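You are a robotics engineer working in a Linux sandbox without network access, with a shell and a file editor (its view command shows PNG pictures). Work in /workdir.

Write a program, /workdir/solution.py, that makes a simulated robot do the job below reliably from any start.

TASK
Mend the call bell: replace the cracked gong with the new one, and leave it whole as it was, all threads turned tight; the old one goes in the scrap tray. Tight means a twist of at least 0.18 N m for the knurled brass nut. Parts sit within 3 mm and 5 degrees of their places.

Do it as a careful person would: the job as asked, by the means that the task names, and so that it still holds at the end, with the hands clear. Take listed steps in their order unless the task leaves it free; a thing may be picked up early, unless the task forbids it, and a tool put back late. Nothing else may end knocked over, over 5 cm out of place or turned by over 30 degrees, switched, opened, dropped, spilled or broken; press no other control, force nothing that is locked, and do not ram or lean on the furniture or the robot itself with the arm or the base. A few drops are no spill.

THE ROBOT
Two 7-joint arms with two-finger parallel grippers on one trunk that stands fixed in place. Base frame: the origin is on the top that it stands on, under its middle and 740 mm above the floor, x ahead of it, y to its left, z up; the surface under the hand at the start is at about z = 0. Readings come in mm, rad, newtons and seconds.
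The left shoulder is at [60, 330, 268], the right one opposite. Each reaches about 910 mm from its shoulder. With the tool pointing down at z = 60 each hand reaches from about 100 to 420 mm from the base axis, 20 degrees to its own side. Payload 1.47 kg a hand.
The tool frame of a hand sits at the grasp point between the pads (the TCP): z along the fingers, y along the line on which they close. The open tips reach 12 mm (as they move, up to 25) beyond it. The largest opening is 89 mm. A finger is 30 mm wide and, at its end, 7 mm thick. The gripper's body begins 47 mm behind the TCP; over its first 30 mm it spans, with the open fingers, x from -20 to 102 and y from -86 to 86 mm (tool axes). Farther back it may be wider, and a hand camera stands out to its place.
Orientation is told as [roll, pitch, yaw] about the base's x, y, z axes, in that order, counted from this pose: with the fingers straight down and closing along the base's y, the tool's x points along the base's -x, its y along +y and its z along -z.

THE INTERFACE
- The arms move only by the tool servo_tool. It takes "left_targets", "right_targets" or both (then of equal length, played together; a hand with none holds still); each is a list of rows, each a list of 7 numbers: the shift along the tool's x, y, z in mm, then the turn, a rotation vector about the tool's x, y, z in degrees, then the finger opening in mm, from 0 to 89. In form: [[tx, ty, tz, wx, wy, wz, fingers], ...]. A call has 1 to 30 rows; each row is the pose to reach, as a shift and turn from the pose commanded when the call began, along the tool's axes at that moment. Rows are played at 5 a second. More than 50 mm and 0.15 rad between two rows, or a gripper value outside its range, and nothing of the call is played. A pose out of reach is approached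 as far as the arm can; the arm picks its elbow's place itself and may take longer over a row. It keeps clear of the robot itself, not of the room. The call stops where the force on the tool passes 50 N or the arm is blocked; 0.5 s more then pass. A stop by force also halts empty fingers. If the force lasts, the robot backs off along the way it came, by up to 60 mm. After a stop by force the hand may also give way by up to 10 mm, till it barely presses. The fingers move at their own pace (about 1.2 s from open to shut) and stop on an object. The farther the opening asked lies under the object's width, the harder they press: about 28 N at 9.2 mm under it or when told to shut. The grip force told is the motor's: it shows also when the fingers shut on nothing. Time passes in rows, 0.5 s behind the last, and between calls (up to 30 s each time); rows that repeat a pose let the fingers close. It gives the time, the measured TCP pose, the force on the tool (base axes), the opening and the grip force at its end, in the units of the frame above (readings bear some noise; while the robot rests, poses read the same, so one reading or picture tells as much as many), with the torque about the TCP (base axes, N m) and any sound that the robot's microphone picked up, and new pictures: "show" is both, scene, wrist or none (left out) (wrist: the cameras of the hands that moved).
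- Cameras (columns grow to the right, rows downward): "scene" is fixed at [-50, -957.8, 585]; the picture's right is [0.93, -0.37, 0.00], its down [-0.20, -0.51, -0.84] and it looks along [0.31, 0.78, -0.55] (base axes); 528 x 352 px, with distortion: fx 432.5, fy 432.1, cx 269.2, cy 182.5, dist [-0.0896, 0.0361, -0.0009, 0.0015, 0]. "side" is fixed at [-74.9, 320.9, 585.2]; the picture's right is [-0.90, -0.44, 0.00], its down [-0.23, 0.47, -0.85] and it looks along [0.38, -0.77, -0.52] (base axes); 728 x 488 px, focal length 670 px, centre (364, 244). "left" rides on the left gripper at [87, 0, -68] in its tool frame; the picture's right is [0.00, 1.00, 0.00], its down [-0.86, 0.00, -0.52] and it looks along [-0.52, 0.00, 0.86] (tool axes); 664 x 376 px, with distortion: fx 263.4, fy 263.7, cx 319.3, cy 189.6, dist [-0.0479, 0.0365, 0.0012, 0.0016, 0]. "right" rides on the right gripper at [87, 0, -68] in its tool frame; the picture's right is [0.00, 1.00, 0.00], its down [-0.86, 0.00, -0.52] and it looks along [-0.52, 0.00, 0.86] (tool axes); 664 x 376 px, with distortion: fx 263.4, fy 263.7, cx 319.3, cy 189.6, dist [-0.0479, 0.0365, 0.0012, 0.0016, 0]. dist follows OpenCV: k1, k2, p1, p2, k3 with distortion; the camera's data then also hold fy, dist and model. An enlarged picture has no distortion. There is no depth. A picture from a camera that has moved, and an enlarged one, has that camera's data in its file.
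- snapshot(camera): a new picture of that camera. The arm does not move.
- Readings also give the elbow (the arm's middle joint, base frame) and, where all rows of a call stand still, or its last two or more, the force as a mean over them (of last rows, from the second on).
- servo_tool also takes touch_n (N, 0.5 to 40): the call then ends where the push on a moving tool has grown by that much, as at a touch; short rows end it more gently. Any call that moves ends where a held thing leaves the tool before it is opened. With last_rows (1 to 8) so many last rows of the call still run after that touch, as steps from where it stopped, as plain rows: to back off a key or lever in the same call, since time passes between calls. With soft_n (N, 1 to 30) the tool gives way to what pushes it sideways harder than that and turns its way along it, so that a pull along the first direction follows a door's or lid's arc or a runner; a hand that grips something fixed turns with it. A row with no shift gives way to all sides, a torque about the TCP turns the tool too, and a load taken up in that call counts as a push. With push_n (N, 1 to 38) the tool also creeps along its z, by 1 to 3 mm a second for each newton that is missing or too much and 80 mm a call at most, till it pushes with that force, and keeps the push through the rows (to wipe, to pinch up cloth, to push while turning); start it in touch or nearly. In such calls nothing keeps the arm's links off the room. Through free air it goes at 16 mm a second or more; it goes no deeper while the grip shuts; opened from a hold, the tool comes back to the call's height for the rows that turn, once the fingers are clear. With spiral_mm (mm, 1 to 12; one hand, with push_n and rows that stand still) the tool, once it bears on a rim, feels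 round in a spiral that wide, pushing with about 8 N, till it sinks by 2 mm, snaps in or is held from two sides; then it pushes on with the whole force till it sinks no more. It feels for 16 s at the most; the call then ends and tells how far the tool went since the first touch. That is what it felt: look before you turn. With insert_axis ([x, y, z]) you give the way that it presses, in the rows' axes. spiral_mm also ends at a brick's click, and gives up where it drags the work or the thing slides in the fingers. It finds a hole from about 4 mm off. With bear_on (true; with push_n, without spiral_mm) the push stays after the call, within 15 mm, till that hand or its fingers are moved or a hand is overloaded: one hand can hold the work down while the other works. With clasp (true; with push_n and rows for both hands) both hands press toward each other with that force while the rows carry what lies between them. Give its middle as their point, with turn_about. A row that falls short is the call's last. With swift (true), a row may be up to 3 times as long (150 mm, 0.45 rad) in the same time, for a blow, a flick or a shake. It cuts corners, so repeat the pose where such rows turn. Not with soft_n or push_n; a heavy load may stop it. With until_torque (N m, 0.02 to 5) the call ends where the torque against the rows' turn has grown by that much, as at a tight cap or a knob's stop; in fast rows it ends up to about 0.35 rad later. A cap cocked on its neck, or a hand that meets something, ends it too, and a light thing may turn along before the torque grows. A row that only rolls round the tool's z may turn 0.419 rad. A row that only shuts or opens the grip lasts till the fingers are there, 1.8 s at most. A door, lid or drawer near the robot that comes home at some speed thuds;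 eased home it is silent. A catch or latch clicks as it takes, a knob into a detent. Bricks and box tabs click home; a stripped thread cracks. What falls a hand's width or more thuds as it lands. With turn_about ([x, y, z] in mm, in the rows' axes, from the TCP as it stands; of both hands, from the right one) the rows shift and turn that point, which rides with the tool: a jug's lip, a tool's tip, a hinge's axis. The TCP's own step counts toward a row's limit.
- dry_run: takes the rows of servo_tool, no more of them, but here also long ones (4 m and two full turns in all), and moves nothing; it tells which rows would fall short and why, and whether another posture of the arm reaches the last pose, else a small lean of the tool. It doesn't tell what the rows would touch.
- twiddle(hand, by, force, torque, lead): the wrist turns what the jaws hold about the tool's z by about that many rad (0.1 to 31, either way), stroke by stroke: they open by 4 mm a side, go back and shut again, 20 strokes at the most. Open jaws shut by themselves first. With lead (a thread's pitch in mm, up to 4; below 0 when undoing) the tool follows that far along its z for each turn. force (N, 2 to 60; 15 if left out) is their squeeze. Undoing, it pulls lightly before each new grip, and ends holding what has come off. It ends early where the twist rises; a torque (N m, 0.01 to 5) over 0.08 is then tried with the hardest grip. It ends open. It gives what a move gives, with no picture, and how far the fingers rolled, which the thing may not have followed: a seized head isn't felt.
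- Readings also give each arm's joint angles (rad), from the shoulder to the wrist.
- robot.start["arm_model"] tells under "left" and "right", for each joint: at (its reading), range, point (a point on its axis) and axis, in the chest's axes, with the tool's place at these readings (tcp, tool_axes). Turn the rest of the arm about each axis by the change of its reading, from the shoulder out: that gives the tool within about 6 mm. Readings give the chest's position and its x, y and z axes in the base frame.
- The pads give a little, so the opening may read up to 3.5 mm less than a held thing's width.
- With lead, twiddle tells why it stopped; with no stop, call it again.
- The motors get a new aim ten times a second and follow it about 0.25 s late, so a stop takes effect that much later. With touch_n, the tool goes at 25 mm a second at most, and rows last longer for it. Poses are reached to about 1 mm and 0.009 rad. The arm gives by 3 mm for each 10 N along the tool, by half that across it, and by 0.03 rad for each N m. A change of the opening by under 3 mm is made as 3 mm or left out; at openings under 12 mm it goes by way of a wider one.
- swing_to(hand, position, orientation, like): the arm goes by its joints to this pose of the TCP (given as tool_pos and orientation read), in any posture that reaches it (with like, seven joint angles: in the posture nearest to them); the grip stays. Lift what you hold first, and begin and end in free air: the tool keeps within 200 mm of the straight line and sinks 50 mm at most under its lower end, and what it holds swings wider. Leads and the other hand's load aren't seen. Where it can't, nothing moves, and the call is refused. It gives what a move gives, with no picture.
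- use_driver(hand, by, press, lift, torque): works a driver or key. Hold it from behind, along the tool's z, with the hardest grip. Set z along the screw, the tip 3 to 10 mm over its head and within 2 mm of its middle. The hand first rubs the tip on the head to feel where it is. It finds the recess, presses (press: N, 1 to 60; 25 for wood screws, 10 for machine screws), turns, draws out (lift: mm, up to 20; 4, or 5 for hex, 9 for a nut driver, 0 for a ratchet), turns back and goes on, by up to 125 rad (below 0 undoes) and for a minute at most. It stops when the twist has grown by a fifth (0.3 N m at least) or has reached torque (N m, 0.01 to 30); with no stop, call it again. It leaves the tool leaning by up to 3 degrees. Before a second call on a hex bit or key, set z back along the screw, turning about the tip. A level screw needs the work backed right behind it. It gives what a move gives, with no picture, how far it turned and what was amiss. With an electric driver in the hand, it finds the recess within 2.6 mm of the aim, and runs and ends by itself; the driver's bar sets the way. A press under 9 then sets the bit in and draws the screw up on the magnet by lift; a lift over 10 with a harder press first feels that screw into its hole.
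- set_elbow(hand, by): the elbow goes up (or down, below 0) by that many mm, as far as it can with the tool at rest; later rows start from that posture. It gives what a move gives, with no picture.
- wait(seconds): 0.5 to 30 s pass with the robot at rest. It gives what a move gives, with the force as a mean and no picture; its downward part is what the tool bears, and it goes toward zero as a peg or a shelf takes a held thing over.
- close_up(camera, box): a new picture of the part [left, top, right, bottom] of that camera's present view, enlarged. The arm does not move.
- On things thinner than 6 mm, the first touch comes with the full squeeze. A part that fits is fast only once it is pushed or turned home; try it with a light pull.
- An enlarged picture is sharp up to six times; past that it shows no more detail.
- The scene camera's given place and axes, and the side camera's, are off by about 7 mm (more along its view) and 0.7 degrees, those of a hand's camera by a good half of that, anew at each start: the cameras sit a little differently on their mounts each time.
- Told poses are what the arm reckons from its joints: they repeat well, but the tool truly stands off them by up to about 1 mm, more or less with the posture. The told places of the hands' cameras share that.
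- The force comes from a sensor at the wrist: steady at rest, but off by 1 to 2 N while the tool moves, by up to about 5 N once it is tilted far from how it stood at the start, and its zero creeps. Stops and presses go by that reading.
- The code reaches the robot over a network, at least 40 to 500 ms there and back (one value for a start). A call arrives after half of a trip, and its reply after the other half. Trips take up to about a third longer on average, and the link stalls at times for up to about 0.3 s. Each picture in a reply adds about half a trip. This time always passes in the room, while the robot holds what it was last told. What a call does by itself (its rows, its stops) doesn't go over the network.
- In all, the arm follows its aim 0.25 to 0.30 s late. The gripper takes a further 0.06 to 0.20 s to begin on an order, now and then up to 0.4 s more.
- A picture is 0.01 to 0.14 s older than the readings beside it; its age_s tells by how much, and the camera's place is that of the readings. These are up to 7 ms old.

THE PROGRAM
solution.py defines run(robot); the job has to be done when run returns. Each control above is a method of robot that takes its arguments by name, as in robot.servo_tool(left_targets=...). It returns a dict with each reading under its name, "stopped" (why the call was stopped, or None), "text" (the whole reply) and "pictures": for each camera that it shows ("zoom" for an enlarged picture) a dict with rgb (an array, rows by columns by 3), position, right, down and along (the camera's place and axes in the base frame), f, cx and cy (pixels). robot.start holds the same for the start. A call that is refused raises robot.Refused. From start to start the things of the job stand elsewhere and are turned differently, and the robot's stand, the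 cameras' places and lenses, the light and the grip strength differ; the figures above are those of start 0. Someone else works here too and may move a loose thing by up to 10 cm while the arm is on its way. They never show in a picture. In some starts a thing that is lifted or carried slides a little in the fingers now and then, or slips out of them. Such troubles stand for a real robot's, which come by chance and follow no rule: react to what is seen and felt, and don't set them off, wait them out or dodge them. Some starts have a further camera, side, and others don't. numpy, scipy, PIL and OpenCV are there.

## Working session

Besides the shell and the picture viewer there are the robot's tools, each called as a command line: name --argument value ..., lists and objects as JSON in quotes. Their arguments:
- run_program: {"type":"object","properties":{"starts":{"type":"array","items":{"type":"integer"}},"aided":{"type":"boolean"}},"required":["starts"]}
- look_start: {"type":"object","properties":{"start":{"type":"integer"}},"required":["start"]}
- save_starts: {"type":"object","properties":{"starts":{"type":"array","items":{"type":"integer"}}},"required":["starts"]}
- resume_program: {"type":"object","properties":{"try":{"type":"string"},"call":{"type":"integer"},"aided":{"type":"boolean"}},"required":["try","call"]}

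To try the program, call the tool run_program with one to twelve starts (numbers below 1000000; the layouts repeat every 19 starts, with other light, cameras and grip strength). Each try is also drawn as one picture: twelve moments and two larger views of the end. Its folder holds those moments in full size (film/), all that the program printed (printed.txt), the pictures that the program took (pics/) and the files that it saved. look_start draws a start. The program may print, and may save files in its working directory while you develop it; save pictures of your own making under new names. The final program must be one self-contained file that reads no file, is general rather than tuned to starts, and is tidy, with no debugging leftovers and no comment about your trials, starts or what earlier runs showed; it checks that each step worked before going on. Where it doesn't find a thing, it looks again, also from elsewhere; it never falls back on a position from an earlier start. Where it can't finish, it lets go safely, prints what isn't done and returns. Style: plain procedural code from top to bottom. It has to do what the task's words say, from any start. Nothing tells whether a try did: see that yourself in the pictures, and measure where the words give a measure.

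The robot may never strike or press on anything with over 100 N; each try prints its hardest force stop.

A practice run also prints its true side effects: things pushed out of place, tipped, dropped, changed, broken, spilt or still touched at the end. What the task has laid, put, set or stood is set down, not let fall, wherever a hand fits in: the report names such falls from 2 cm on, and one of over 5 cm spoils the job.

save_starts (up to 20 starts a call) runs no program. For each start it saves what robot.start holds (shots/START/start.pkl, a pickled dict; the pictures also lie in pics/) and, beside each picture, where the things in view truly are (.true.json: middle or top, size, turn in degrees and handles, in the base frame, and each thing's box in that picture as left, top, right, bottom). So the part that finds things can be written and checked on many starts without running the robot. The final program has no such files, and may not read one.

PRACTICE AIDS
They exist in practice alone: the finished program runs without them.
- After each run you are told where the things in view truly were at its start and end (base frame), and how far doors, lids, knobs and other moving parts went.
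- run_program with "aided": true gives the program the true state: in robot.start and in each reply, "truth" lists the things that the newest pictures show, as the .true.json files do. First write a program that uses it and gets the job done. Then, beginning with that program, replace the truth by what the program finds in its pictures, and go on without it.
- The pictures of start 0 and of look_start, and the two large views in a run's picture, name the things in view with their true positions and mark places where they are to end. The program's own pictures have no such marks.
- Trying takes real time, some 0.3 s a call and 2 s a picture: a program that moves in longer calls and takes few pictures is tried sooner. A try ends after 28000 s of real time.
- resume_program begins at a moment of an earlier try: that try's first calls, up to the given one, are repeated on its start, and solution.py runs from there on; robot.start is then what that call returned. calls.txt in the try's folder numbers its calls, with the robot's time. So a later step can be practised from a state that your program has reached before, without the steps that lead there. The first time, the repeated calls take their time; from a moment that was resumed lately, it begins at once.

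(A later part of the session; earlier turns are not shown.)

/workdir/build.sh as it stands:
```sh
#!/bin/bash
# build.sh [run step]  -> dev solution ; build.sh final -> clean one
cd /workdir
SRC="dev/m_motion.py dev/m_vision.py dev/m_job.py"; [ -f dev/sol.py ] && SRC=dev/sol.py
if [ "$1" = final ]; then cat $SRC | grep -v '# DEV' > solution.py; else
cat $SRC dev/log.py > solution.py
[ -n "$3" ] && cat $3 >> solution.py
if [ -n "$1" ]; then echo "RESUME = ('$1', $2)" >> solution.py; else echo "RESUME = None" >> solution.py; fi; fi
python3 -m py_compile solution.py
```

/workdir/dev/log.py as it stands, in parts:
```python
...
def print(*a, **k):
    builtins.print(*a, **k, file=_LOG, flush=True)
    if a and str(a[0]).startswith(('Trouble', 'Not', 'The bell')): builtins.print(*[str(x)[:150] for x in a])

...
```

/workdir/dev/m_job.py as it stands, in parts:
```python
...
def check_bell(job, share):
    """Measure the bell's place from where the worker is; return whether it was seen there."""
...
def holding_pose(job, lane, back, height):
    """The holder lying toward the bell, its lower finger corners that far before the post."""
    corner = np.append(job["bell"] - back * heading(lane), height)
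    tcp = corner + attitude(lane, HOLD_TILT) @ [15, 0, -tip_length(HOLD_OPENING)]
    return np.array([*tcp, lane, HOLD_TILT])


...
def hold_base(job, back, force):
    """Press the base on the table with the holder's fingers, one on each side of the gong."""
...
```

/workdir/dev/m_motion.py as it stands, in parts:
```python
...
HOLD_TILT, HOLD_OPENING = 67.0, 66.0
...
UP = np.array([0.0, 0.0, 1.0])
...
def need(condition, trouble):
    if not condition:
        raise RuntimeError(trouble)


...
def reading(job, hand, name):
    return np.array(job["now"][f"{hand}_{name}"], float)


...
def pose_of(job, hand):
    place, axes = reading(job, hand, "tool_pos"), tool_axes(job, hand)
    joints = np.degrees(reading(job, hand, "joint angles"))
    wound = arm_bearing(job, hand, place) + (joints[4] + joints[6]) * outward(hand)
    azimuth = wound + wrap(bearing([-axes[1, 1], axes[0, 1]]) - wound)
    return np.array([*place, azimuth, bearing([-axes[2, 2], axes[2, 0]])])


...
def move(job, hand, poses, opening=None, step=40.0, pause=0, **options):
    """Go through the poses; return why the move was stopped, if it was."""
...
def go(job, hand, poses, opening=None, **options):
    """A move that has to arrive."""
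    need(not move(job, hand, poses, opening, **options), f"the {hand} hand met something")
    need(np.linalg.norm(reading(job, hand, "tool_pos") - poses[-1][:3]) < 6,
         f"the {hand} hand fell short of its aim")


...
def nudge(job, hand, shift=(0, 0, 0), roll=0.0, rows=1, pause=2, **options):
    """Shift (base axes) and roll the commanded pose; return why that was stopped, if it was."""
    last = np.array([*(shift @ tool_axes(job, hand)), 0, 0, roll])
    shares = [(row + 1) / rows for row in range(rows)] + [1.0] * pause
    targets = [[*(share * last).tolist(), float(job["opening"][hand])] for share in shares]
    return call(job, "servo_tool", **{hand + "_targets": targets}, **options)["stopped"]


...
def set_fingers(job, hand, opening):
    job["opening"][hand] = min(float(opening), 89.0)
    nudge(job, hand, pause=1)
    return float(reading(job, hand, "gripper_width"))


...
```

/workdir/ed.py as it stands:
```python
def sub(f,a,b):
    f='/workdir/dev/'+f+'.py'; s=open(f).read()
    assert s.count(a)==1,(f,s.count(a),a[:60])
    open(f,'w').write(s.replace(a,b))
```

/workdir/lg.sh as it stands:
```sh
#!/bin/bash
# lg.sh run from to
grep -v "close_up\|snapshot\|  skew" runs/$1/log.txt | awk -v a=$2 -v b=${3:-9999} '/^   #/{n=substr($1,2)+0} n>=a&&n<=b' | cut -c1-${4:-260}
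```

```bash
cd /workdir; python3 summ.py 031; awk '/^STEP 9/,/Trouble/' runs/031_start67/log.txt | grep -v "close_up\|dry_run" | cut -c1-230 | head -48; awk '/^STEP 9/,/^STEP 10/' runs/031_start66/log.txt | grep -v "close_up\|dry_run" | cut -c1-230 | tail -22
```

```text
== runs/031_start57
s3 #50 se r base[-1, -2, 0, -2, 1] | s3 #51 se r base[2, 1, 0, 2, -1] | T0.17 | T0.03 | new gong [ 0.19 -0.17 -0. ] 0.9 -0.55 | collar [ 0.56 -0.6 -0. ] 0.97 -0.23 | nut [-0.18 -0.27 0. ] 0.94 -0.16 | s9 #222 tw r base[-1, 0, 0, 11, 0] | T0.26 | T0.25 | past-snug 12 | cap [ 0.26 -0.24 -0. ] 0.93 -0.18
== runs/031_start63
T0.1 | new gong [0.19 0.28 0. ] 0.88 -0.56 | collar [0.18 0.21 0. ] 0.94 -0.18 | nut [-0.25 0.31 -0. ] 0.97 -0.19 | T0.3 | T0.29 | past-snug 7 | cap [ 0.21 0.27 -0. ] 0.94 -0.13
== runs/031_start66
T0.07 | new gong [-0.58 0.14 0. ] 0.85 -0.2 | collar [-0.41 0.18 -0. ] 1.0 -0.07 | nut [-0.29 0.3 -0. ] 0.97 -0.04 | s9 #201 tw r base[-3, -2, 0, -3, 0] | s10 #241 se r base[-1, -1, 0, -4, 0] | s10 #243 se r base[0, 0, 0, -5, 0] | s10 #245 se r base[0, -1, 0, -6, 0] | T0.27 | s10 #256 se r base[-1, -1, 0, -4, 0] | s10 #266 se r base[0, -1, 0, -4, 0] | T0.22 | s10 #274 se r base[-1, 0, 0, -4, 0] | s10 #276 se r base[0, 0, 0, -6, 0] | s10 #278 se r base[0, 0, 0, -5, 0] | T0.29 | past-snug 10 | cap [-0.16 0.52 0. ] 0.88 -0.08
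== runs/031_start67
T0.15 | T0.01 | new gong [-0.06 -0.31 -0. ] 0.85 -0.2 | LIE collar 1.15 [290.4 270. 0.5 90. 2. ] [[1.0, 0.19], [1.0, 0.17], [1.0, 0.09]] | collar [ 0.17 -0. -0. ] 0.99 -0.11 | nut [ 0.14 -0.26 -0. ] 0.9 -0.02 | s9 #235 se l base[-1, 3, 0, 0, 0] | s9 #241 close_up {'camera': Trouble: the nut is not on its seat. | T0.31 | T0.34 | T0.33 | T0.32 | T0.33 | s9 #318 se l Trouble: the nut does not come loose. | T0.32 | T0.35 | T0.32 | s9 #384 se l base[1, 2, 0, 1, 0] | T0.36 | T0.34 | s9 #401 se l Trouble: the nut does not come loose. | s9 #432 se r Trouble: the base is not held down. | s9 #437 se r base[-1, 5, 0, 0, 0] | T0.31 | T0.33 | T0.34 | T0.35 | T0.32 | s9 #520 se l Trouble: the nut does not come loose. | T0.37 | T0.35 | T0.37 | T0.36 | s9 #603 se l base[1, 2, 0, 2, 0] | T0.34 | s9 #604 se l Trouble: the nut does not come loose.
== runs/031_start71
s3 #49 se l base[-1, 2, 0, 2, 0] | T0.1 | new gong [-0.03 0.51 0. ] 0.78 -0.22 | collar [-0.04 0.62 0. ] 0.99 -0.11 | nut [-0.74 0.6 0. ] 0.83 -0.05 | T0.23 | T0.31 | T0.28 | past-snug 15 | cap [-0.24 0.58 -0. ] 0.79 -0.02
== runs/031_start72
T0.1 | T0.0 | new gong [-0.46 0.02 -0. ] 0.89 -0.24 | collar [ 0.36 -0.17 0. ] 0.97 -0.14 | nut [-0.34 0.06 -0. ] 0.97 -0.07 | s10 #250 se r base[-2, -1, 0, 2, 0] | T0.27 | T0.28 | past-snug 13 | cap [-0.22 -0.47 -0. ] 0.96 -0.08
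STEP 9 screw_nut after call 218
CHOSE 0.8 [397.2  92.1  27.8  84.8   0. ] 18.3
   #220 se l t582 397.6 92.0 129.9 84.8 0.2 F 0.1 -0.2 -0.1 Tz 0.0 w 41.3 g 0 | 
SEEN nut [397.28  91.96  -0.     0.     0.  ] 0.72 0.08
   #222 se l t584 397.5 92.2 129.8 84.8 0.2 F 0.2 -0.2 -0.2 Tz 0.0 w 41.3 g 0 | 
   #223 se l t588 396.9 91.5 62.7 84.9 -0.3 F 0.5 -0.1 0.0 Tz 0.0 w 41.3 g 0 | 
SEEN nut [396.95  91.09  -0.     0.     0.  ] 0.83 0.01
   #225 se l t591 396.3 91.5 27.8 84.8 0.2 F 0.4 -0.3 0.3 Tz 0.01 w 41.3 g 0 | 
SEEN nut [396.87  90.49   0.     0.     0.  ] 0.96 0.01
   #227 se l t593 397.7 90.1 28.0 84.8 0.2 F 0.3 -0.5 0.0 Tz 0.0 w 41.3 g 0 | 
   #228 se l t594 396.7 90.7 27.7 84.8 -0.3 F 0.5 -0.3 0.1 Tz 0.0 w 41.3 g 0 | 
   #229 se l t596 396.8 90.6 27.7 84.8 -0.3 F 0.6 -0.4 0.2 Tz 0.0 w 25.7 g 28 | 
      TRUE nut [397, 91, 5] y-48 t0
HELD {'name': 'nut', 'middle': array([9.63898382e-03, 0.00000000e+00, 2.27002356e+01]), 'square': np.True_, 'tilt': 0.0}
   #230 se l t597 396.9 90.7 35.2 84.8 -0.3 F 0.5 -0.3 -0.2 Tz 0.0 w 25.7 g 28 | 
      TRUE nut [398, 92, 13] y-48 t0
   #231 se l t600 310.1 143.7 118.5 84.6 -0.1 F 0.4 -0.4 -0.5 Tz 0.0 w 25.7 g 28 | 
      TRUE nut [311, 144, 96] y-48 t0
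BELL [310.29 143.62] 0.83 -0.02
INHAND nut [ 0.14 -0.26 -0.  ] 0.9 -0.02
   #234 se l t603 310.4 143.7 111.5 84.7 -0.1 F 0.5 -0.7 -0.3 Tz 0.0 w 25.7 g 27 | 
      TRUE nut [311, 144, 89] y-48 t0
   #235 se l t606 309.6 143.2 92.0 84.6 -0.1 F -2.4 2.7 -0.9 Tz 0.0 w 25.7 g 28 | stopped in row 12 (left hand): touch
      TRUE gong [310, 144, 34] y40 t0; red collar [310, 144, 52] y-158 t0; nut [310, 143, 70] y-49 t0; base [310, 144, 40] y-135 t0
LANDED nut [-0.93 -0.32  1.  ]
   #236 tw l t652 313.6 142.6 99.2 -15.3 0.5 F 0.7 -0.5 0.0 Tz -0.01 w 3.9 g 26 | fingers rolled: 11.17 / strokes: 4 / stopped: the grip shut on nothing
      TRUE gong [311, 143, 34] y40 t0; nut [310, 144, 68] y21 t0
   #237 se l t653 313.6 142.6 99.2 -15.3 0.5 F 0.4 -0.2 -0.1 Tz 0.0 w 16.8 g 0 | 
   #238 se l t655 313.3 143.4 129.9 -15.3 0.7 F 0.4 -0.3 -0.1 Tz -0.01 w 16.8 g 0 | 
   #239 se l t657 310.4 143.1 129.6 -15.3 -0.2 F 0.3 -0.2 -0.1 Tz 0.0 w 41.0 g 0 | 
BELL [309.72 144.94] 0.76 -0.04
POST nut [-0.09 -0.33  7.53] 0.93 -0.07
Trouble: the nut is not on its seat.
   #196 se r t468 267.8 -231.2 118.3 -65.8 -0.1 F 0.3 0.1 -0.9 Tz -0.02 w 26.0 g 28 | 
      TRUE nut [269, -232, 96] y60 t0
      TRUE nut [268, -232, 96] y60 t0
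BELL [ 268.19 -231.41] 0.92 -0.07
INHAND nut [-0.29  0.3  -0.  ] 0.97 -0.04
   #199 se r t470 267.9 -231.3 111.2 -65.8 0.0 F 0.2 -0.1 -0.6 Tz -0.01 w 26.0 g 28 | 
      TRUE nut [269, -232, 89] y60 t1
   #200 se r t473 268.0 -230.7 91.2 -65.8 -0.1 F 1.2 0.7 -2.4 Tz -0.01 w 26.0 g 28 | stopped in row 12 (right hand): touch
      TRUE nut [269, -231, 68] y61 t0
LANDED nut [-0.34  0.32  0.1 ]
   #201 tw r t540 267.1 -231.9 88.4 -156.2 0.3 F 0.4 0.1 -0.1 Tz -0.01 w 39.1 g 0 | fingers rolled: 17.279 / strokes: 7
      TRUE gong [268, -232, 34] y95 t0; red collar [267, -232, 52] y-79 t0; nut [267, -232, 65] y166 t0; base [267, -232, 40] y-93 t0
   #202 tw r t606 267.0 -231.6 86.5 -156.5 0.2 F 0.2 0.3 -0.1 Tz 0.0 w 38.0 g 0 | fingers rolled: 15.708 / strokes: 6
      TRUE gong [267, -231, 34] y94 t0; red collar [267, -232, 52] y-80 t0; nut [267, -231, 62] y-13 t0; base [267, -231, 40] y-95 t0
   #203 tw r t643 266.3 -231.8 85.2 -89.2 -0.6 F 0.4 0.1 0.0 Tz 0.0 w 37.6 g 0 | fingers rolled: 5.393 / strokes: 4 / stopped: the twist at the wrist rose to the torque asked for
      TRUE gong [267, -231, 34] y97 t0; red collar [267, -231, 51] y-76 t0; nut [267, -231, 61] y-7 t0; base [267, -231, 40] y-91 t0
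   #204 se r t645 266.3 -231.7 85.2 -89.2 -0.6 F 0.6 0.4 0.0 Tz 0.01 w 50.4 g 0 | 
   #205 se r t646 266.1 -231.9 130.4 -89.2 -0.6 F 0.4 -0.2 -0.1 Tz 0.0 w 50.4 g 0 | 
   #206 se r t648 268.3 -231.3 130.4 -89.2 -0.2 F 0.2 -0.1 0.0 Tz 0.0 w 41.6 g 0 | 
BELL [ 265.9 -231.4] 0.89 -0.11
POST nut [-0.  -0.   0.1] 0.89 -0.02
STEP 10 tighten_nut after call 208
```

```bash
cd /workdir && cat > lt.sh <<'E'
#!/bin/bash
./lg.sh $1 $2 $3 | grep -v "dry_run\|LANE" | awk '{ if ($1 ~ /^#/) {s=""; for(i=21;i<=NF;i++) s=s" "$i; print $1,$3,$5,$6,$7,$8,"F",$11,$12,$13,"T",$15,"w",$17,$19,substr(s,1,110)} else print}' | sed 's/      TRUE/ TRUE/; s/red collar/collar/' | cut -c1-${4:-190}
E
chmod +x lt.sh; ./lt.sh 031_start67 250 282; echo; ./lt.sh 031_start66 220 250
```

```text
#250 l 310.6 204.8 200.2 89.0 F 0.5 -0.4 0.1 T 0.0 w 80.0 0 
#251 r 356.4 -48.5 248.3 43.4 F -0.3 -0.3 0.1 T 0.0 w 72.2 0 
#252 r 356.8 -48.4 248.9 72.0 F -0.6 -0.4 -0.1 T -0.04 w 72.2 0 
#253 r 308.8 73.1 121.9 89.2 F -0.3 -0.5 -0.7 T -0.02 w 72.2 0 
BELL [309.84 146.64] 0.74 0.23
#255 r 308.9 84.0 76.5 89.2 F -0.3 -0.5 -0.7 T -0.03 w 65.9 0 
#256 r 309.7 114.3 43.5 89.4 F -0.4 -0.4 -0.6 T -0.03 w 65.9 0 
#257 r 309.7 114.1 35.2 89.4 F -0.4 -0.6 0.0 T -0.03 w 65.9 0  stopped in row 8 (right hand): touch
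#258 r 310.1 114.2 34.8 89.6 F -1.6 -2.6 8.7 T 0.09 w 66.7 2 
#259 r 310.1 114.3 34.7 89.6 F -2.0 -4.1 13.4 T 0.08 w 67.1 3 
 TRUE gong [311, 144, 34] y40 t0
#260 r 310.2 114.3 34.7 89.7 F -1.8 -2.7 12.9 T 0.09 w 66.7 3 
#261 l 309.8 146.5 129.4 89.5 F 0.4 -0.4 0.0 T 0.0 w 41.0 0 
BELL [309.67 145.26] 0.74 -0.04
#263 l 309.8 146.0 129.7 71.3 F 0.4 -0.3 -0.1 T 0.0 w 41.0 0 
#264 l 309.3 145.1 92.7 71.3 F 0.0 -0.4 0.0 T 0.0 w 41.0 0 
BELL [309.34 145.09] 0.64 -0.01
#266 l 309.7 144.9 91.7 71.3 F 1.7 -0.6 0.1 T 0.0 w 26.1 28 
 TRUE collar [310, 144, 52] y-159 t0
#267 l 309.6 144.9 91.7 76.5 F 0.4 -0.2 0.1 T -0.23 w 26.1 28 
 TRUE collar [310, 144, 52] y-158 t0; nut [310, 144, 68] y26 t0
#268 l 309.5 144.8 91.7 82.9 F 0.6 -0.6 0.0 T -0.17 w 26.1 28 
#269 l 309.4 144.9 91.6 89.0 F 0.4 0.7 0.1 T -0.08 w 25.7 28 
#270 l 309.4 144.5 91.7 95.0 F 0.0 -1.0 -0.1 T -0.03 w 25.4 28 
#271 l 309.4 144.6 91.6 100.5 F 0.3 0.0 0.0 T -0.28 w 25.0 28 
#272 l 309.3 144.6 91.6 106.7 F 0.1 -0.3 0.1 T -0.31 w 25.7 28 
#273 l 309.3 144.6 91.6 107.2 F 0.2 -0.3 0.1 T 0.0 w 41.7 0 
TWIST 0.31
#274 l 309.6 145.1 92.2 71.4 F 0.5 -0.4 0.2 T 0.0 w 41.7 0 
#275 l 309.7 145.1 92.2 71.5 F 0.3 -0.4 0.2 T 0.0 w 41.7 0 
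BELL [309.37 145.35] 0.6 -0.13
#277 l 309.9 144.9 92.2 71.0 F 0.8 -0.5 2.4 T 0.01 w 25.7 28 
#278 l 309.9 145.3 92.2 76.8 F 0.9 1.2 0.1 T -0.24 w 26.1 28 
#279 l 309.8 145.1 92.1 82.8 F 0.2 -0.3 -0.1 T -0.17 w 26.1 28 
#280 l 309.7 145.0 92.1 89.1 F 0.6 -3.1 0.1 T -0.09 w 25.7 28 
#281 l 309.6 145.5 92.1 95.0 F 0.0 -0.5 -0.1 T -0.01 w 25.4 28 
#282 l 309.5 145.1 92.1 100.5 F 0.4 -0.6 -0.3 T -0.34 w 25.0 28 

#220 l 270.4 -200.6 31.4 -96.7 F 0.9 -1.3 6.4 T -0.04 w 76.0 1 
#221 l 271.3 -200.2 32.1 -97.3 F -0.2 4.8 16.9 T -0.16 w 73.5 6 
#222 l 270.5 -195.4 26.1 -96.8 F 0.8 3.8 3.0 T -0.04 w 77.1 15 
#223 l 270.2 -196.7 21.1 -96.7 F 1.1 1.3 0.8 T 0.07 w 80.4 18 
 TRUE collar [267, -232, 51] y-76 t0
#224 l 270.2 -197.4 19.4 -96.8 F -0.3 4.6 9.6 T -0.15 w 81.5 18 
 TRUE nut [267, -231, 61] y-8 t0
#225 l 270.4 -197.4 19.3 -97.0 F -0.9 2.9 12.2 T 0.0 w 81.5 14 
#226 l 270.4 -197.2 19.4 -96.9 F 1.0 0.4 8.7 T 0.07 w 81.5 12 
#227 l 270.4 -197.0 19.4 -96.9 F -1.8 5.2 17.7 T 0.05 w 81.1 12 
#228 r 265.5 -231.8 129.4 -96.7 F 0.0 0.0 0.2 T 0.01 w 41.6 0 
BELL [ 265.68 -231.95] 0.82 -0.11
#230 r 266.0 -231.5 129.6 -79.2 F 0.6 0.0 0.2 T 0.01 w 41.6 0 
 TRUE gong [267, -232, 34] y97 t0; nut [267, -232, 61] y-7 t0; base [267, -232, 40] y-91 t0
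#231 r 265.3 -232.1 84.0 -78.7 F 0.5 0.0 0.2 T 0.0 w 41.6 0 
 TRUE collar [267, -233, 51] y-76 t0
BELL [ 265.94 -232.33] 0.69 -0.07
#233 r 266.3 -233.1 84.2 -78.7 F 0.4 0.2 0.0 T 0.01 w 41.6 0 
#234 r 266.2 -231.2 83.8 -78.7 F 0.4 0.1 0.0 T 0.01 w 41.6 0 
#235 r 266.1 -232.8 83.8 -79.2 F 0.1 -0.1 -0.2 T 0.0 w 41.6 0 
#236 r 266.4 -232.8 83.9 -79.2 F 1.7 0.0 0.0 T 0.01 w 24.9 28 
#237 r 266.4 -232.6 83.8 -81.7 F -0.6 0.0 2.7 T 0.19 w 24.9 28 
 TRUE collar [267, -233, 51] y-77 t0; nut [267, -232, 61] y-9 t0
#238 r 266.4 -232.4 83.8 -84.6 F -0.2 0.1 2.8 T 0.27 w 24.9 28 
 TRUE nut [267, -232, 61] y-10 t0
#239 r 266.2 -232.9 83.8 -87.7 F 0.5 -1.8 0.3 T 0.12 w 25.3 28 
 TRUE gong [267, -233, 34] y96 t0; collar [267, -234, 51] y-79 t0; nut [267, -233, 61] y-13 t0; base [267, -233, 40] y-92 t0
#240 r 266.0 -233.1 83.7 -90.9 F 0.1 -1.3 -0.3 T 0.15 w 25.3 28 
 TRUE gong [267, -233, 34] y93 t0; collar [266, -234, 51] y-81 t0; nut [266, -233, 61] y-16 t0; base [266, -233, 40] y-95 t0
#241 r 266.1 -233.0 83.7 -93.7 F 0.7 0.0 -0.1 T 0.15 w 25.3 27 
 TRUE gong [267, -233, 34] y90 t0; collar [266, -234, 51] y-84 t0; nut [266, -233, 61] y-18 t0; base [266, -233, 40] y-97 t0
#242 r 266.0 -233.1 83.7 -96.9 F 0.8 -0.6 0.2 T 0.15 w 25.3 28 
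 TRUE gong [267, -233, 34] y87 t0; collar [266, -234, 51] y-87 t0; nut [266, -233, 61] y-21 t0; base [266, -233, 40] y-100 t0
#243 r 265.9 -233.1 83.7 -99.7 F 0.8 0.7 0.1 T 0.15 w 25.3 28 
 TRUE gong [267, -233, 34] y85 t0; collar [266, -234, 51] y-90 t0; nut [266, -233, 61] y-24 t0; base [266, -233, 40] y-102 t0
#244 r 265.8 -233.2 83.7 -102.8 F -0.2 -0.2 0.3 T 0.22 w 25.3 28 
 TRUE gong [267, -233, 34] y82 t0; collar [266, -234, 51] y-93 t0; nut [266, -233, 61] y-27 t0; base [266, -233, 40] y-105 t0
#245 r 265.6 -233.5 83.7 -105.7 F -2.1 -2.2 1.8 T 0.2 w 25.3 28 
 TRUE gong [266, -234, 34] y79 t0; collar [266, -234, 51] y-95 t0; nut [266, -234, 61] y-30 t0; base [266, -234, 40] y-108 t0
#246 r 265.9 -233.2 83.8 -108.8 F -1.4 -1.7 0.6 T 0.24 w 25.3 28 
 TRUE gong [267, -234, 34] y79 t0; collar [266, -234, 51] y-96 t0; nut [266, -234, 61] y-31 t0
#247 r 265.8 -233.3 83.7 -111.7 F -1.9 -2.3 1.8 T 0.26 w 25.6 27 
 TRUE gong [266, -234, 34] y77 t0; collar [266, -235, 51] y-98 t0; nut [266, -234, 61] y-33 t0; base [266, -234, 40] y-110 t0
#248 r 265.9 -233.3 83.7 -114.8 F -2.5 -1.8 1.6 T 0.19 w 25.6 28 
 TRUE gong [266, -234, 34] y76 t0; collar [265, -235, 51] y-99 t0; nut [266, -234, 61] y-34 t0
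#249 r 265.9 -233.3 83.7 -115.4 F 0.5 0.0 0.1 T 0.0 w 41.6 0 
TWIST 0.27
#250 r 265.9 -232.2 83.6 -78.7 F 0.5 0.0 0.0 T 0.0 w 41.6 0 
```

```bash
cd /workdir && ./lt.sh 031_start66 212 221; for r in runs/028* runs/03*; do echo -n "${r:5} "; python3 - $r <<'E'
import sys,re
L=[l.split() for l in open(sys.argv[1]+'/log.txt') if re.match(r'   #\d+ se',l)]
out=[];cur=[]
for f in L:
    if float(f[8])>60 and float(f[6])<41: cur.append(f'{f[6]}/{f[16]}/{f[12]}')
    elif cur: out.append(cur[0]+'>'+cur[-1]+f'({len(cur)})'); cur=[]
print('  '.join(out[:3]))
E
done
```

```text
#212 l 296.8 -3.2 248.1 -54.6 F 0.4 -0.1 0.2 T -0.01 w 72.0 0 
#213 l 296.7 -4.3 248.6 -80.8 F 0.1 -0.4 0.1 T 0.03 w 72.0 0 
#214 l 274.8 -159.3 121.2 -97.0 F 0.1 -0.3 0.1 T 0.0 w 72.0 0 
BELL [ 265.61 -231.59] 0.69 -0.18
#216 l 272.2 -169.5 76.8 -96.9 F 0.2 -0.5 0.3 T -0.01 w 65.9 0 
#217 l 270.0 -199.0 43.6 -96.6 F 0.2 -0.5 0.0 T 0.0 w 65.9 0 
#218 l 270.0 -199.5 34.3 -96.5 F 0.3 -0.1 0.7 T 0.0 w 65.9 0  stopped in row 9 (left hand): touch
#219 l 270.1 -199.6 34.1 -96.6 F -0.4 2.2 9.2 T -0.02 w 66.3 2 
#220 l 270.4 -200.6 31.4 -96.7 F 0.9 -1.3 6.4 T -0.04 w 76.0 1 
#221 l 271.3 -200.2 32.1 -97.3 F -0.2 4.8 16.9 T -0.16 w 73.5 6 
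028_start43 36.0/66.0/0.8>35.3/66.4/17.6(6)  34.6/65.6/0.2>34.1/66.4/9.3(4)
028_start46 36.2/66.1/-0.1>35.4/66.8/19.3(10)  34.4/66.1/0.5>33.9/66.8/11.8(2)
028_start48 36.3/66.0/0.1>35.6/67.1/19.1(6)  34.1/66.0/0.1>32.1/72.3/9.9(4)
028_start49 36.4/66.0/0.9>36.4/63.6/16.4(7)  35.0/66.4/-0.3>34.5/66.8/9.3(4)
028_start56 36.0/66.1/-0.1>35.3/67.3/17.1(7)  34.4/66.1/1.1>33.9/66.9/10.2(4)
030_start57 36.5/66.1/0.6>35.8/66.9/18.0(6)
030_start58 36.3/66.1/0.3>35.1/66.7/16.8(10)  34.8/66.1/0.6>34.1/66.7/10.4(4)
030_start59 36.3/65.9/0.7>35.7/67.3/17.4(7)
030_start61 36.5/65.9/0.3>36.5/58.9/16.7(10)  35.6/65.6/-0.8>34.8/66.7/9.4(4)
030_start63 36.8/66.0/1.6>35.9/66.8/18.5(6)  35.0/66.0/2.1>34.5/66.8/11.0(5)
030_start64 36.9/66.0/0.5>36.6/58.3/17.4(10)  34.9/65.5/0.0>34.5/66.5/9.5(6)
030_start66 36.4/65.9/0.8>35.7/66.9/17.7(6)
030_start69 36.5/65.9/0.8>35.7/67.2/18.2(8)  34.4/65.9/-0.3>34.0/66.8/9.0(6)
030_start70 36.2/66.0/2.1>35.8/67.2/19.1(6)  34.2/66.0/2.6>33.8/66.7/12.4(6)
030_start71 36.7/66.0/1.4>36.0/67.2/17.4(4)  35.5/66.0/1.2>34.7/66.8/12.6(2)
030_start72 36.7/66.0/1.6>35.5/67.6/18.6(8)
030_start73 36.5/66.1/0.0>35.8/67.2/16.4(6)  34.7/66.1/-0.3>34.3/66.8/9.6(4)
031_start57 36.5/66.1/1.0>35.8/66.9/16.9(5)  34.6/66.1/1.5>34.2/66.9/12.7(6)
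031_start63 36.4/66.0/1.4>35.8/67.2/18.4(6)  34.8/66.0/1.8>34.3/66.8/13.1(5)
031_start66 36.1/65.9/0.9>35.4/67.3/17.9(7)  34.3/65.9/0.7>19.4/81.1/17.7(10)  23.5/72.4/0.2>23.5/72.4/0.2(1)
031_start67 36.4/65.9/-0.1>36.0/66.7/15.7(6)  35.2/65.9/0.0>34.7/66.7/12.9(4)  35.1/65.9/0.0>34.8/67.1/12.7(4)
031_start71 36.7/66.0/1.1>35.9/67.2/19.6(4)  34.9/66.0/1.3>36.4/57.6/12.8(9)
031_start72 36.6/66.0/1.7>36.2/62.1/17.4(10)  34.6/66.5/2.0>34.0/67.2/13.8(5)
```

```bash
cd /workdir; cat > dev/x2.py <<'E'

def experiment(job, index):
    global nudge
    h = job['holder']
    def W(): return float(reading(job, h, 'gripper_width'))
    for rows in (0, 3):
        for d in (0.3, 0.6, 1.0, 1.4, 1.8, 2.5, -0.6, -1.0, -1.8):
            set_fingers(job, h, 50); w = set_fingers(job, h, 66)
            job['opening'][h] = w + d
            nudge(job, h, pause=rows)
            print('XFREE', rows, d, w, W())
    set_fingers(job, h, 50); set_fingers(job, h, 66)
    try: hold_base(job, 20, 1.0)
    except RuntimeError: pass
    for mode in ('const1', 'meas1', 'const3', 'meas3'):
        for dz in (-6, -3, -3, 3, -3, 3, 3, -3):
            if mode[0] == 'm': job['opening'][h] = W()
            nudge(job, h, [0, 0, dz], pause=int(mode[-1]) - 1)
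            print('XPRESS', mode, dz, job['opening'][h], W(), reading(job, h, 'force'), pose_of(job, h)[2])
        go(job, h, [holding_pose(job, job['lane'], 20, 22)], 74, step=5)
        set_fingers(job, h, 66)
        move(job, h, [holding_pose(job, job['lane'], 20, 4)], step=1.5, touch_n=3)
    raise SystemExit
E
./build.sh runs/031_start66 10 dev/x2.py
```

```text
(no output)
```

resume_program --try "031_start66" --call 208 --aided true

```text
start 66: the program crashed; ended at 763 s after 87 calls; force stops 0; side effects: none; picture: runs/032_start66/film.png
truly, at the start (base frame, mm): gong middle [191.0, -35.0, 13.0], turned 101.0 degrees; red collar middle [270.0, -230.0, 51.0], turned -90.0 degrees; knurled brass nut middle [270.0, -230.0, 61.0], turned -90.0 degrees; cream plunger cap middle [270.0, -230.0, 77.0], turned -90.0 degrees; cracked gong middle [270.0, -230.0, 34.0], turned -90.0 degrees; scrap top [277.0, -385.0, 4.0], turned -101.0 degrees; call bell leaflet middle [498.0, -294.0, 133.0], turned -88.0 degrees; brown cover frame middle [300.0, 145.0, 5.0], turned -3.0 degrees; black bell base middle [270.0, -230.0, 40.0], turned -90.0 degrees; scrap tray middle [277.0, -385.0, 15.0], turned -101.0 degrees; green fuse carrier middle [390.0, 300.0, 11.0], turned -91.0 degrees
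truly, at the end (base frame, mm): gong middle [267.0, -231.0, 34.0], turned 97.0 degrees; red collar middle [267.0, -232.0, 51.0], turned -76.0 degrees; knurled brass nut middle [267.0, -231.0, 61.0], turned -7.0 degrees; cream plunger cap middle [329.0, -292.0, 7.0], turned -75.0 degrees; cracked gong middle [277.0, -385.0, 17.0], turned -94.0 degrees; scrap top [277.0, -385.0, 4.0], turned -101.0 degrees; black bell base middle [267.0, -231.0, 40.0], turned -91.0 degrees; scrap tray middle [277.0, -385.0, 15.0], turned -101.0 degrees; call bell leaflet middle [498.0, -294.0, 133.0], turned -88.0 degrees; brown cover frame middle [300.0, 145.0, 5.0], turned -3.0 degrees
Traceback (most recent call last):
  File "solution.py", line 1431, in run
    try: _run(Logged(robot))
         ~~~~^^^^^^^^^^^^^^^
  File "solution.py", line 1359, in run
    if dev_step(job, index, step[0], step[1:]): continue  # DEV
       ~~~~~~~~^^^^^^^^^^^^^^^^^^^^^^^^^^^^^^^
  File "solution.py", line 1421, in dev_step
    if 'experiment' in globals(): return experiment(job, index)
                                         ~~~~~~~~~~^^^^^^^^^^^^
  File "solution.py", line 1452, in experiment
    go(job, h, [holding_pose(job, job['lane'], 20, 22)], 74, step=5)
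    ~~^^^^^^^^^^^^^^^^^^^^^^^^^^^^^^^^^^^^^^^^^^^^^^^^^^^^^^^^^^^^^^
  File "solution.py", line 209, in go
    need(not move(job, hand, poses, opening, **options), f"the {hand} hand met something")
    ~~~~^^^^^^^^^^^^^^^^^^^^^^^^^^^^^^^^^^^^^^^^^^^^^^^^^^^^^^^^^^^^^^^^^^^^^^^^^^^^^^^^^^
  File "solution.py", line 63, in need
    raise RuntimeError(trouble)
RuntimeError: the left hand met something
```

```bash
cd /workdir && grep "^X" runs/032*/log.txt | cut -c2- | paste - - | expand -t 60
```

```text
FREE 0 0.3 65.9 65.9                                        FREE 0 0.6 65.9 65.9
FREE 0 1.0 65.9 65.9                                        FREE 0 1.4 65.9 65.9
FREE 0 1.8 65.9 65.9                                        FREE 0 2.5 65.9 69.2
FREE 0 -0.6 65.9 65.9                                       FREE 0 -1.0 65.9 65.9
FREE 0 -1.8 65.9 63.3                                       FREE 3 0.3 65.9 65.9
FREE 3 0.6 65.9 65.9                                        FREE 3 1.0 65.9 65.9
FREE 3 1.4 65.9 65.9                                        FREE 3 1.8 65.9 65.9
FREE 3 2.5 65.9 69.2                                        FREE 3 -0.6 65.9 65.9
FREE 3 -1.0 65.9 65.9                                       FREE 3 -1.8 65.9 63.3
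PRESS const1 -6 66.0 66.9 [-0.8  5.5 11.6] 34.3             PRESS const1 -3 66.0 67.6 [-0.1  4.7  5.8] 34.0
PRESS const1 -3 66.0 61.2 [ 0.3 -0.2  2.4] 36.0             PRESS const1 3 66.0 65.9 [ 0.2 -0.8  0.3] 37.4
PRESS const1 -3 66.0 65.9 [ 0.  -0.8  0.4] 35.3             PRESS const1 3 66.0 65.9 [-0.1 -0.6  0.3] 38.6
PRESS const1 3 66.0 65.9 [ 0.  -0.7  0.3] 40.7              PRESS const1 -3 66.0 65.9 [ 0.  -0.6  0.1] 38.1
PRESS meas1 -6 65.9 74.5 [ 0.2 -0.5  6.9] 31.9              PRESS meas1 -3 74.5 75.2 [-0.6  2.6 13.2] 31.7
PRESS meas1 -3 75.2 75.6 [-1.4  3.5 16.8] 31.6              PRESS meas1 3 75.6 75.2 [-1.   2.1 13.6] 31.7
PRESS meas1 -3 75.2 75.6 [-1.5  3.5 16.8] 31.6              PRESS meas1 3 75.6 75.2 [-1.   2.2 13.4] 31.7
PRESS meas1 3 75.2 74.9 [ 0.7 -0.2  7.5] 31.9               PRESS meas1 -3 74.9 75.2 [-0.1  1.4 11.2] 31.8
```

```bash
cd /workdir && ./lt.sh 032_start66 272 300 | grep -v "^X" | cut -c1-220; grep -h "stopped" runs/03[01]*/log.txt | sed 's/.*| //; s/row [0-9]*//; s/fingers rolled.*stopped/stopped/; s/the .* went since.*stopped/stopped/; s/left hand/right hand/' | sort | uniq -c
```

```text
#273 l 272.3 -169.7 76.6 -97.0 F 0.1 -0.3 0.2 T 0.01 w 65.9 0 
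#274 l 269.8 -199.0 43.9 -97.0 F -0.1 -0.6 0.1 T 0.03 w 65.9 0 
#275 l 269.8 -199.1 35.0 -97.1 F 0.2 -0.3 0.6 T 0.02 w 65.9 0  stopped in row 9 (left hand): touch
#276 l 270.3 -200.0 34.3 -96.9 F -0.8 5.5 11.6 T -0.06 w 66.9 4 
#277 l 271.4 -200.1 34.0 -97.2 F -0.1 4.7 5.8 T -0.05 w 67.6 4  stopped in row 1 (left hand): the held thing left the tool
#278 l 271.5 -199.3 36.0 -97.4 F 0.3 -0.2 2.4 T 0.01 w 61.2 0  stopped in row 1 (left hand): the held thing left the tool
 TRUE collar [267, -232, 51] y-76 t0
#279 l 271.2 -200.0 37.4 -97.1 F 0.2 -0.8 0.3 T -0.01 w 65.9 0 
#280 l 271.5 -200.3 35.3 -97.1 F 0.0 -0.8 0.4 T 0.02 w 65.9 0 
#281 l 271.6 -200.2 38.6 -97.3 F -0.1 -0.6 0.3 T 0.03 w 65.9 0 
#282 l 271.3 -200.0 40.7 -97.3 F 0.0 -0.7 0.3 T 0.02 w 65.9 0 
#283 l 271.5 -200.0 38.1 -97.2 F 0.0 -0.6 0.1 T 0.01 w 65.9 0 
#284 l 269.0 -199.4 43.7 -96.9 F -0.3 -0.5 0.2 T 0.05 w 73.9 0 
#285 l 269.1 -199.6 43.8 -96.9 F -0.2 -0.6 0.2 T 0.04 w 65.9 0 
#286 l 269.7 -198.6 34.4 -96.9 F 0.1 -0.2 0.6 T 0.03 w 65.9 0  stopped in row 9 (left hand): touch
#287 l 270.1 -200.2 31.9 -96.8 F 0.2 -0.5 6.9 T 0.05 w 74.5 1 
#288 l 270.2 -200.9 31.7 -97.2 F -0.6 2.6 13.2 T -0.02 w 75.2 2 
#289 l 270.3 -201.1 31.6 -97.2 F -1.4 3.5 16.8 T 0.0 w 75.6 4 
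#290 l 270.4 -200.9 31.7 -97.2 F -1.0 2.1 13.6 T -0.03 w 75.2 3 
#291 l 270.4 -201.1 31.6 -97.2 F -1.5 3.5 16.8 T -0.03 w 75.6 3 
#292 l 270.4 -200.9 31.7 -97.2 F -1.0 2.2 13.4 T -0.03 w 75.2 2 
#293 l 270.5 -200.7 31.9 -96.9 F 0.7 -0.2 7.5 T 0.01 w 74.9 2 
#294 l 270.4 -200.8 31.8 -97.0 F -0.1 1.4 11.2 T 0.03 w 75.2 3 
#295 l 268.2 -197.5 37.2 -96.8 F 0.1 -0.6 0.3 T 0.0 w 74.5 0  stopped in row 3 (left hand): the held thing left the tool
     11 stopped in  (right hand): it sank and bears again, or is held from two sides
     13 stopped in  (right hand): the held thing left the tool
    228 stopped in  (right hand): touch
     18 stopped: it has come off its thread and is still held
      1 stopped: the grip shut on nothing
     13 stopped: the twist at the wrist rose to the torque asked for
```

```bash
cd /workdir && python3 - <<'E'
import glob,re
for r in sorted(glob.glob('runs/02[678]*')+glob.glob('runs/03[01]*')):
    try: L=[l.split() for l in open(r+'/log.txt') if re.match(r'   #\d+ se',l)]
    except: continue
    cur=[]
    for f in L:
        try: low=float(f[8])>60 and float(f[6])<41
        except: continue
        if low: cur.append((float(f[16]),f'{f[16]}/g{f[18]}/{float(f[12]):.0f}'+('!' if 'thing' in f else '')))
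        elif cur:
            if len(cur)>1 and max(abs(w-66.5) for w,_ in cur)>2: print(r[5:],' '.join(s for _,s in cur))
            cur=[]
E
```

```text
028_start48 66.0/g1/0 72.0/g10/10 72.0/g1/6 72.3/g2/10
028_start49 66.0/g0/1 66.4/g2/8 63.6/g4/14 63.6/g4/18 63.6/g4/16 63.6/g4/18 63.6/g4/16
030_start61 65.9/g0/0 66.4/g2/6 63.2/g5/14 59.1/g1/2! 57.5/g11/10 57.5/g14/15 58.3/g2/2! 58.9/g3/8 58.9/g3/14 58.9/g4/17
030_start64 66.0/g0/0 66.5/g1/6 63.1/g6/15 61.7/g0/12 58.1/g0/-0! 58.3/g2/8 58.8/g3/14 58.8/g3/16 58.8/g3/17 58.3/g3/17
031_start66 65.9/g0/1 66.3/g2/9 76.0/g1/6 73.5/g6/17 77.1/g15/3 80.4/g18/1 81.5/g18/10 81.5/g14/12 81.5/g12/9 81.1/g12/18
031_start67 65.9/g0/0 69.4/g1/7 67.5/g4/15 67.1/g3/13
031_start67 66.3/g0/0 74.5/g4/5 72.9/g7/17 78.8/g18/2 81.5/g18/-0 82.3/g3/6 81.9/g15/13 82.3/g28/17 80.3/g10/10 78.8/g7/1!
031_start67 66.3/g0/-0 64.0/g10/13 61.2/g1/2! 60.8/g0/-1! 61.2/g2/8 62.0/g3/14 61.6/g3/13
031_start67 65.5/g0/-0 65.9/g2/10 70.6/g12/12 71.0/g1/10 71.8/g2/15 71.4/g2/12
031_start71 66.0/g0/1 64.4/g12/16 60.0/g2/3! 56.8/g4/6! 57.6/g2/6! 57.6/g3/16 57.6/g3/11 57.6/g2/15 57.6/g2/13
031_start72 66.0/g0/2 66.5/g1/8 61.6/g3/14 61.2/g0/1! 62.1/g2/8 62.3/g2/13 62.8/g4/16 62.3/g3/18 62.1/g2/17 62.1/g2/17
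```

```bash
cd /workdir && python3 - <<'E'
from ed import sub
sub('m_job','''    go(job, hand, [holding_pose(job, lane, 45, 35), holding_pose(job, lane, back, 22)],
       step=5, pause=2, touch_n=6)
    idle = reading(job, hand, "force")
    target = holding_pose(job, lane, back, 4)
    touched = move(job, hand, [target], step=1.5, touch_n=3)
    need(touched and pose_of(job, hand)[2] - target[2] < 13, "the holding hand missed the base")
    for _ in range(9):
        push = reading(job, hand, "force") - idle
        if abs(push[2] - force) < 1.5 and np.linalg.norm(push[:2]) < 3:
            break
        job["opening"][hand] = float(reading(job, hand, "gripper_width"))
        nudge(job, hand, [*(0.2 * push[:2]), np.clip(0.6 * (push[2] - force), -5, 5)])
    need(reading(job, hand, "force")[2] - idle[2] > 0.6 * force, "the base is not held down")
    job["tried"].pop()
''','''    go(job, hand, [holding_pose(job, lane, 45, 35), holding_pose(job, lane, back, 22)],
       step=5, pause=2, touch_n=6)
    need(any(press_base(job, back, force) for _ in range(4)), "the base is not held down")
    job["tried"].pop()
''')
sub('m_job','''def hold_base(job, back, force):
    """Press the base on the table with the holder's fingers, one on each side of the gong."""
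''','''def press_base(job, back, force):
    """Bear on the base by degrees; lift off, and return False, if the fingers lose their width."""
    hand = job["holder"]
    idle = reading(job, hand, "force")
    target = holding_pose(job, job["lane"], back, 4)
    touched = move(job, hand, [target], step=1.0, touch_n=3)
    need(touched and pose_of(job, hand)[2] - target[2] < 13, "the holding hand missed the base")
    for count in range(14):
        push, width = reading(job, hand, "force") - idle, float(reading(job, hand, "gripper_width"))
        if abs(width - HOLD_OPENING - 1) > 5:
            break
        if push[2] > force - 1.5 and np.linalg.norm(push[:2]) < max(3, 0.5 * count):
            return True
        job["opening"][hand] = width + 0.3
        nudge(job, hand, [*(0.15 * push[:2]), np.clip(0.6 * (push[2] - force), -2.5, 2.5)], rows=4, pause=0)
    nudge(job, hand, 20 * UP, rows=3, pause=0)
    move(job, hand, [holding_pose(job, job["lane"], back, 22)], HOLD_OPENING + 8, pause=2)
    set_fingers(job, hand, HOLD_OPENING)
    return False


def hold_base(job, back, force):
    """Press the base on the table with the holder's fingers, one on each side of the gong."""
''')
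sub('m_motion','''    if held and ("left the tool" in (reply["stopped"] or "")
                 or reading(job, job["worker"], "gripper_width") < 3):''','''    if held and (f"({job['worker']} hand): the held thing left" in (reply["stopped"] or "")
                 or reading(job, job["worker"], "gripper_width") < 3):''')
E
grep -h -m2 "held thing" runs/027_start49/log.txt | cut -c1-250; grep -n "stopped" runs/027_start49/printed.txt | head -3
cat > dev/x2.py <<'E'

def experiment(job, index):
    h = job['holder']
    hold_base(job, 20, 13)
    for i in range(14):
        back, force = ((20, 13), (10, 18))[i % 2]
        print('XS', repr(nudge(job, h, 20 * UP, rows=3, pause=0)))
        move(job, h, [holding_pose(job, job['lane'], back, 22)], 74, pause=2)
        set_fingers(job, h, 66)
        check_bell(job, 0.35)
        n = job['robot'].n
        ok = press_base(job, back, force)
        print('XPRESS', ok, job['robot'].n - n, reading(job, h, 'gripper_width'), reading(job, h, 'force'), pose_of(job, h)[2], job['bell'].round(1))
    raise SystemExit
E
./build.sh runs/031_start66 10 dev/x2.py
```

```text
   #98 se r t334 318.6 -281.1 122.6 18.6 -0.6 F -0.3 0.0 -0.6 Tz -0.01 w 0.0 g 22 | stopped in row 29 (right hand): the held thing left the tool; the commanded pose is now the measured one
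TROUBLE the right hand was stopped: stopped in row 29 (right hand): the held thing left the tool; the commanded pose is now the measured one
1:TROUBLE the right hand was stopped: stopped in row 29 (right hand): the held thing left the tool; the commanded pose is now the measured one
```

resume_program --try "031_start66" --call 208 --aided true

```text
start 66: the program ran to its end; ended at 892 s after 174 calls; force stops 0; side effects: cb base is still touched; picture: runs/033_start66/film.png
truly, at the start (base frame, mm): gong middle [191.0, -35.0, 13.0], turned 101.0 degrees; red collar middle [270.0, -230.0, 51.0], turned -90.0 degrees; knurled brass nut middle [270.0, -230.0, 61.0], turned -90.0 degrees; cream plunger cap middle [270.0, -230.0, 77.0], turned -90.0 degrees; cracked gong middle [270.0, -230.0, 34.0], turned -90.0 degrees; scrap top [277.0, -385.0, 4.0], turned -101.0 degrees; call bell leaflet middle [498.0, -294.0, 133.0], turned -88.0 degrees; brown cover frame middle [300.0, 145.0, 5.0], turned -3.0 degrees; black bell base middle [270.0, -230.0, 40.0], turned -90.0 degrees; scrap tray middle [277.0, -385.0, 15.0], turned -101.0 degrees; green fuse carrier middle [390.0, 300.0, 11.0], turned -91.0 degrees
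truly, at the end (base frame, mm): gong middle [268.0, -232.0, 34.0], turned 98.0 degrees; red collar middle [267.0, -233.0, 51.0], turned -76.0 degrees; knurled brass nut middle [267.0, -232.0, 61.0], turned -7.0 degrees; cream plunger cap middle [329.0, -292.0, 7.0], turned -75.0 degrees; cracked gong middle [277.0, -385.0, 17.0], turned -94.0 degrees; scrap top [277.0, -385.0, 4.0], turned -101.0 degrees; black bell base middle [267.0, -232.0, 40.0], turned -90.0 degrees; scrap tray middle [277.0, -385.0, 15.0], turned -101.0 degrees; call bell leaflet middle [498.0, -294.0, 133.0], turned -88.0 degrees; brown cover frame middle [300.0, 145.0, 5.0], turned -3.0 degrees
```

```bash
cd /workdir && grep "^X" runs/033*/log.txt | cut -c2- | paste - - | expand -t 10
```

```text
S None    PRESS True 7 66.9 [-0.3  0.  11.6] 34.3 [ 265.7 -231.9]
S None    PRESS True 9 67.3 [-0.3  2.  18.3] 35.4 [ 265.8 -231.7]
S None    PRESS True 6 67.3 [-0.8  1.6 13. ] 34.1 [ 265.8 -231.9]
S None    PRESS True 9 67.3 [-0.4  1.  18. ] 35.4 [ 265.8 -231.9]
S None    PRESS True 6 66.9 [-1.2  1.8 13.2] 34.2 [ 265.7 -232.4]
S None    PRESS True 9 67.3 [-0.8  1.5 18.5] 35.4 [ 265.8 -232.1]
S None    PRESS True 6 66.9 [-1.2  1.7 13. ] 34.4 [ 265.6 -233.5]
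S None    PRESS True 8 67.3 [-0.8  2.4 18.2] 35.4 [ 265.7 -233.7]
S None    PRESS True 6 66.9 [-0.9  1.3 12.7] 34.5 [ 265.7 -233.8]
S None    PRESS True 8 67.3 [-0.8  1.7 16.7] 35.5 [ 265.8 -233.9]
S None    PRESS True 6 66.9 [-0.8  1.6 13. ] 34.6 [ 265.7 -234.1]
S None    PRESS True 9 67.3 [-0.8  2.6 19.6] 35.6 [ 265.8 -234.2]
S None    PRESS True 6 66.9 [-1.1  1.5 12.8] 34.6 [ 265.7 -234.2]
S None    PRESS True 8 66.9 [-0.1  1.1 16.6] 35.7 [ 265.8 -234.4]
```

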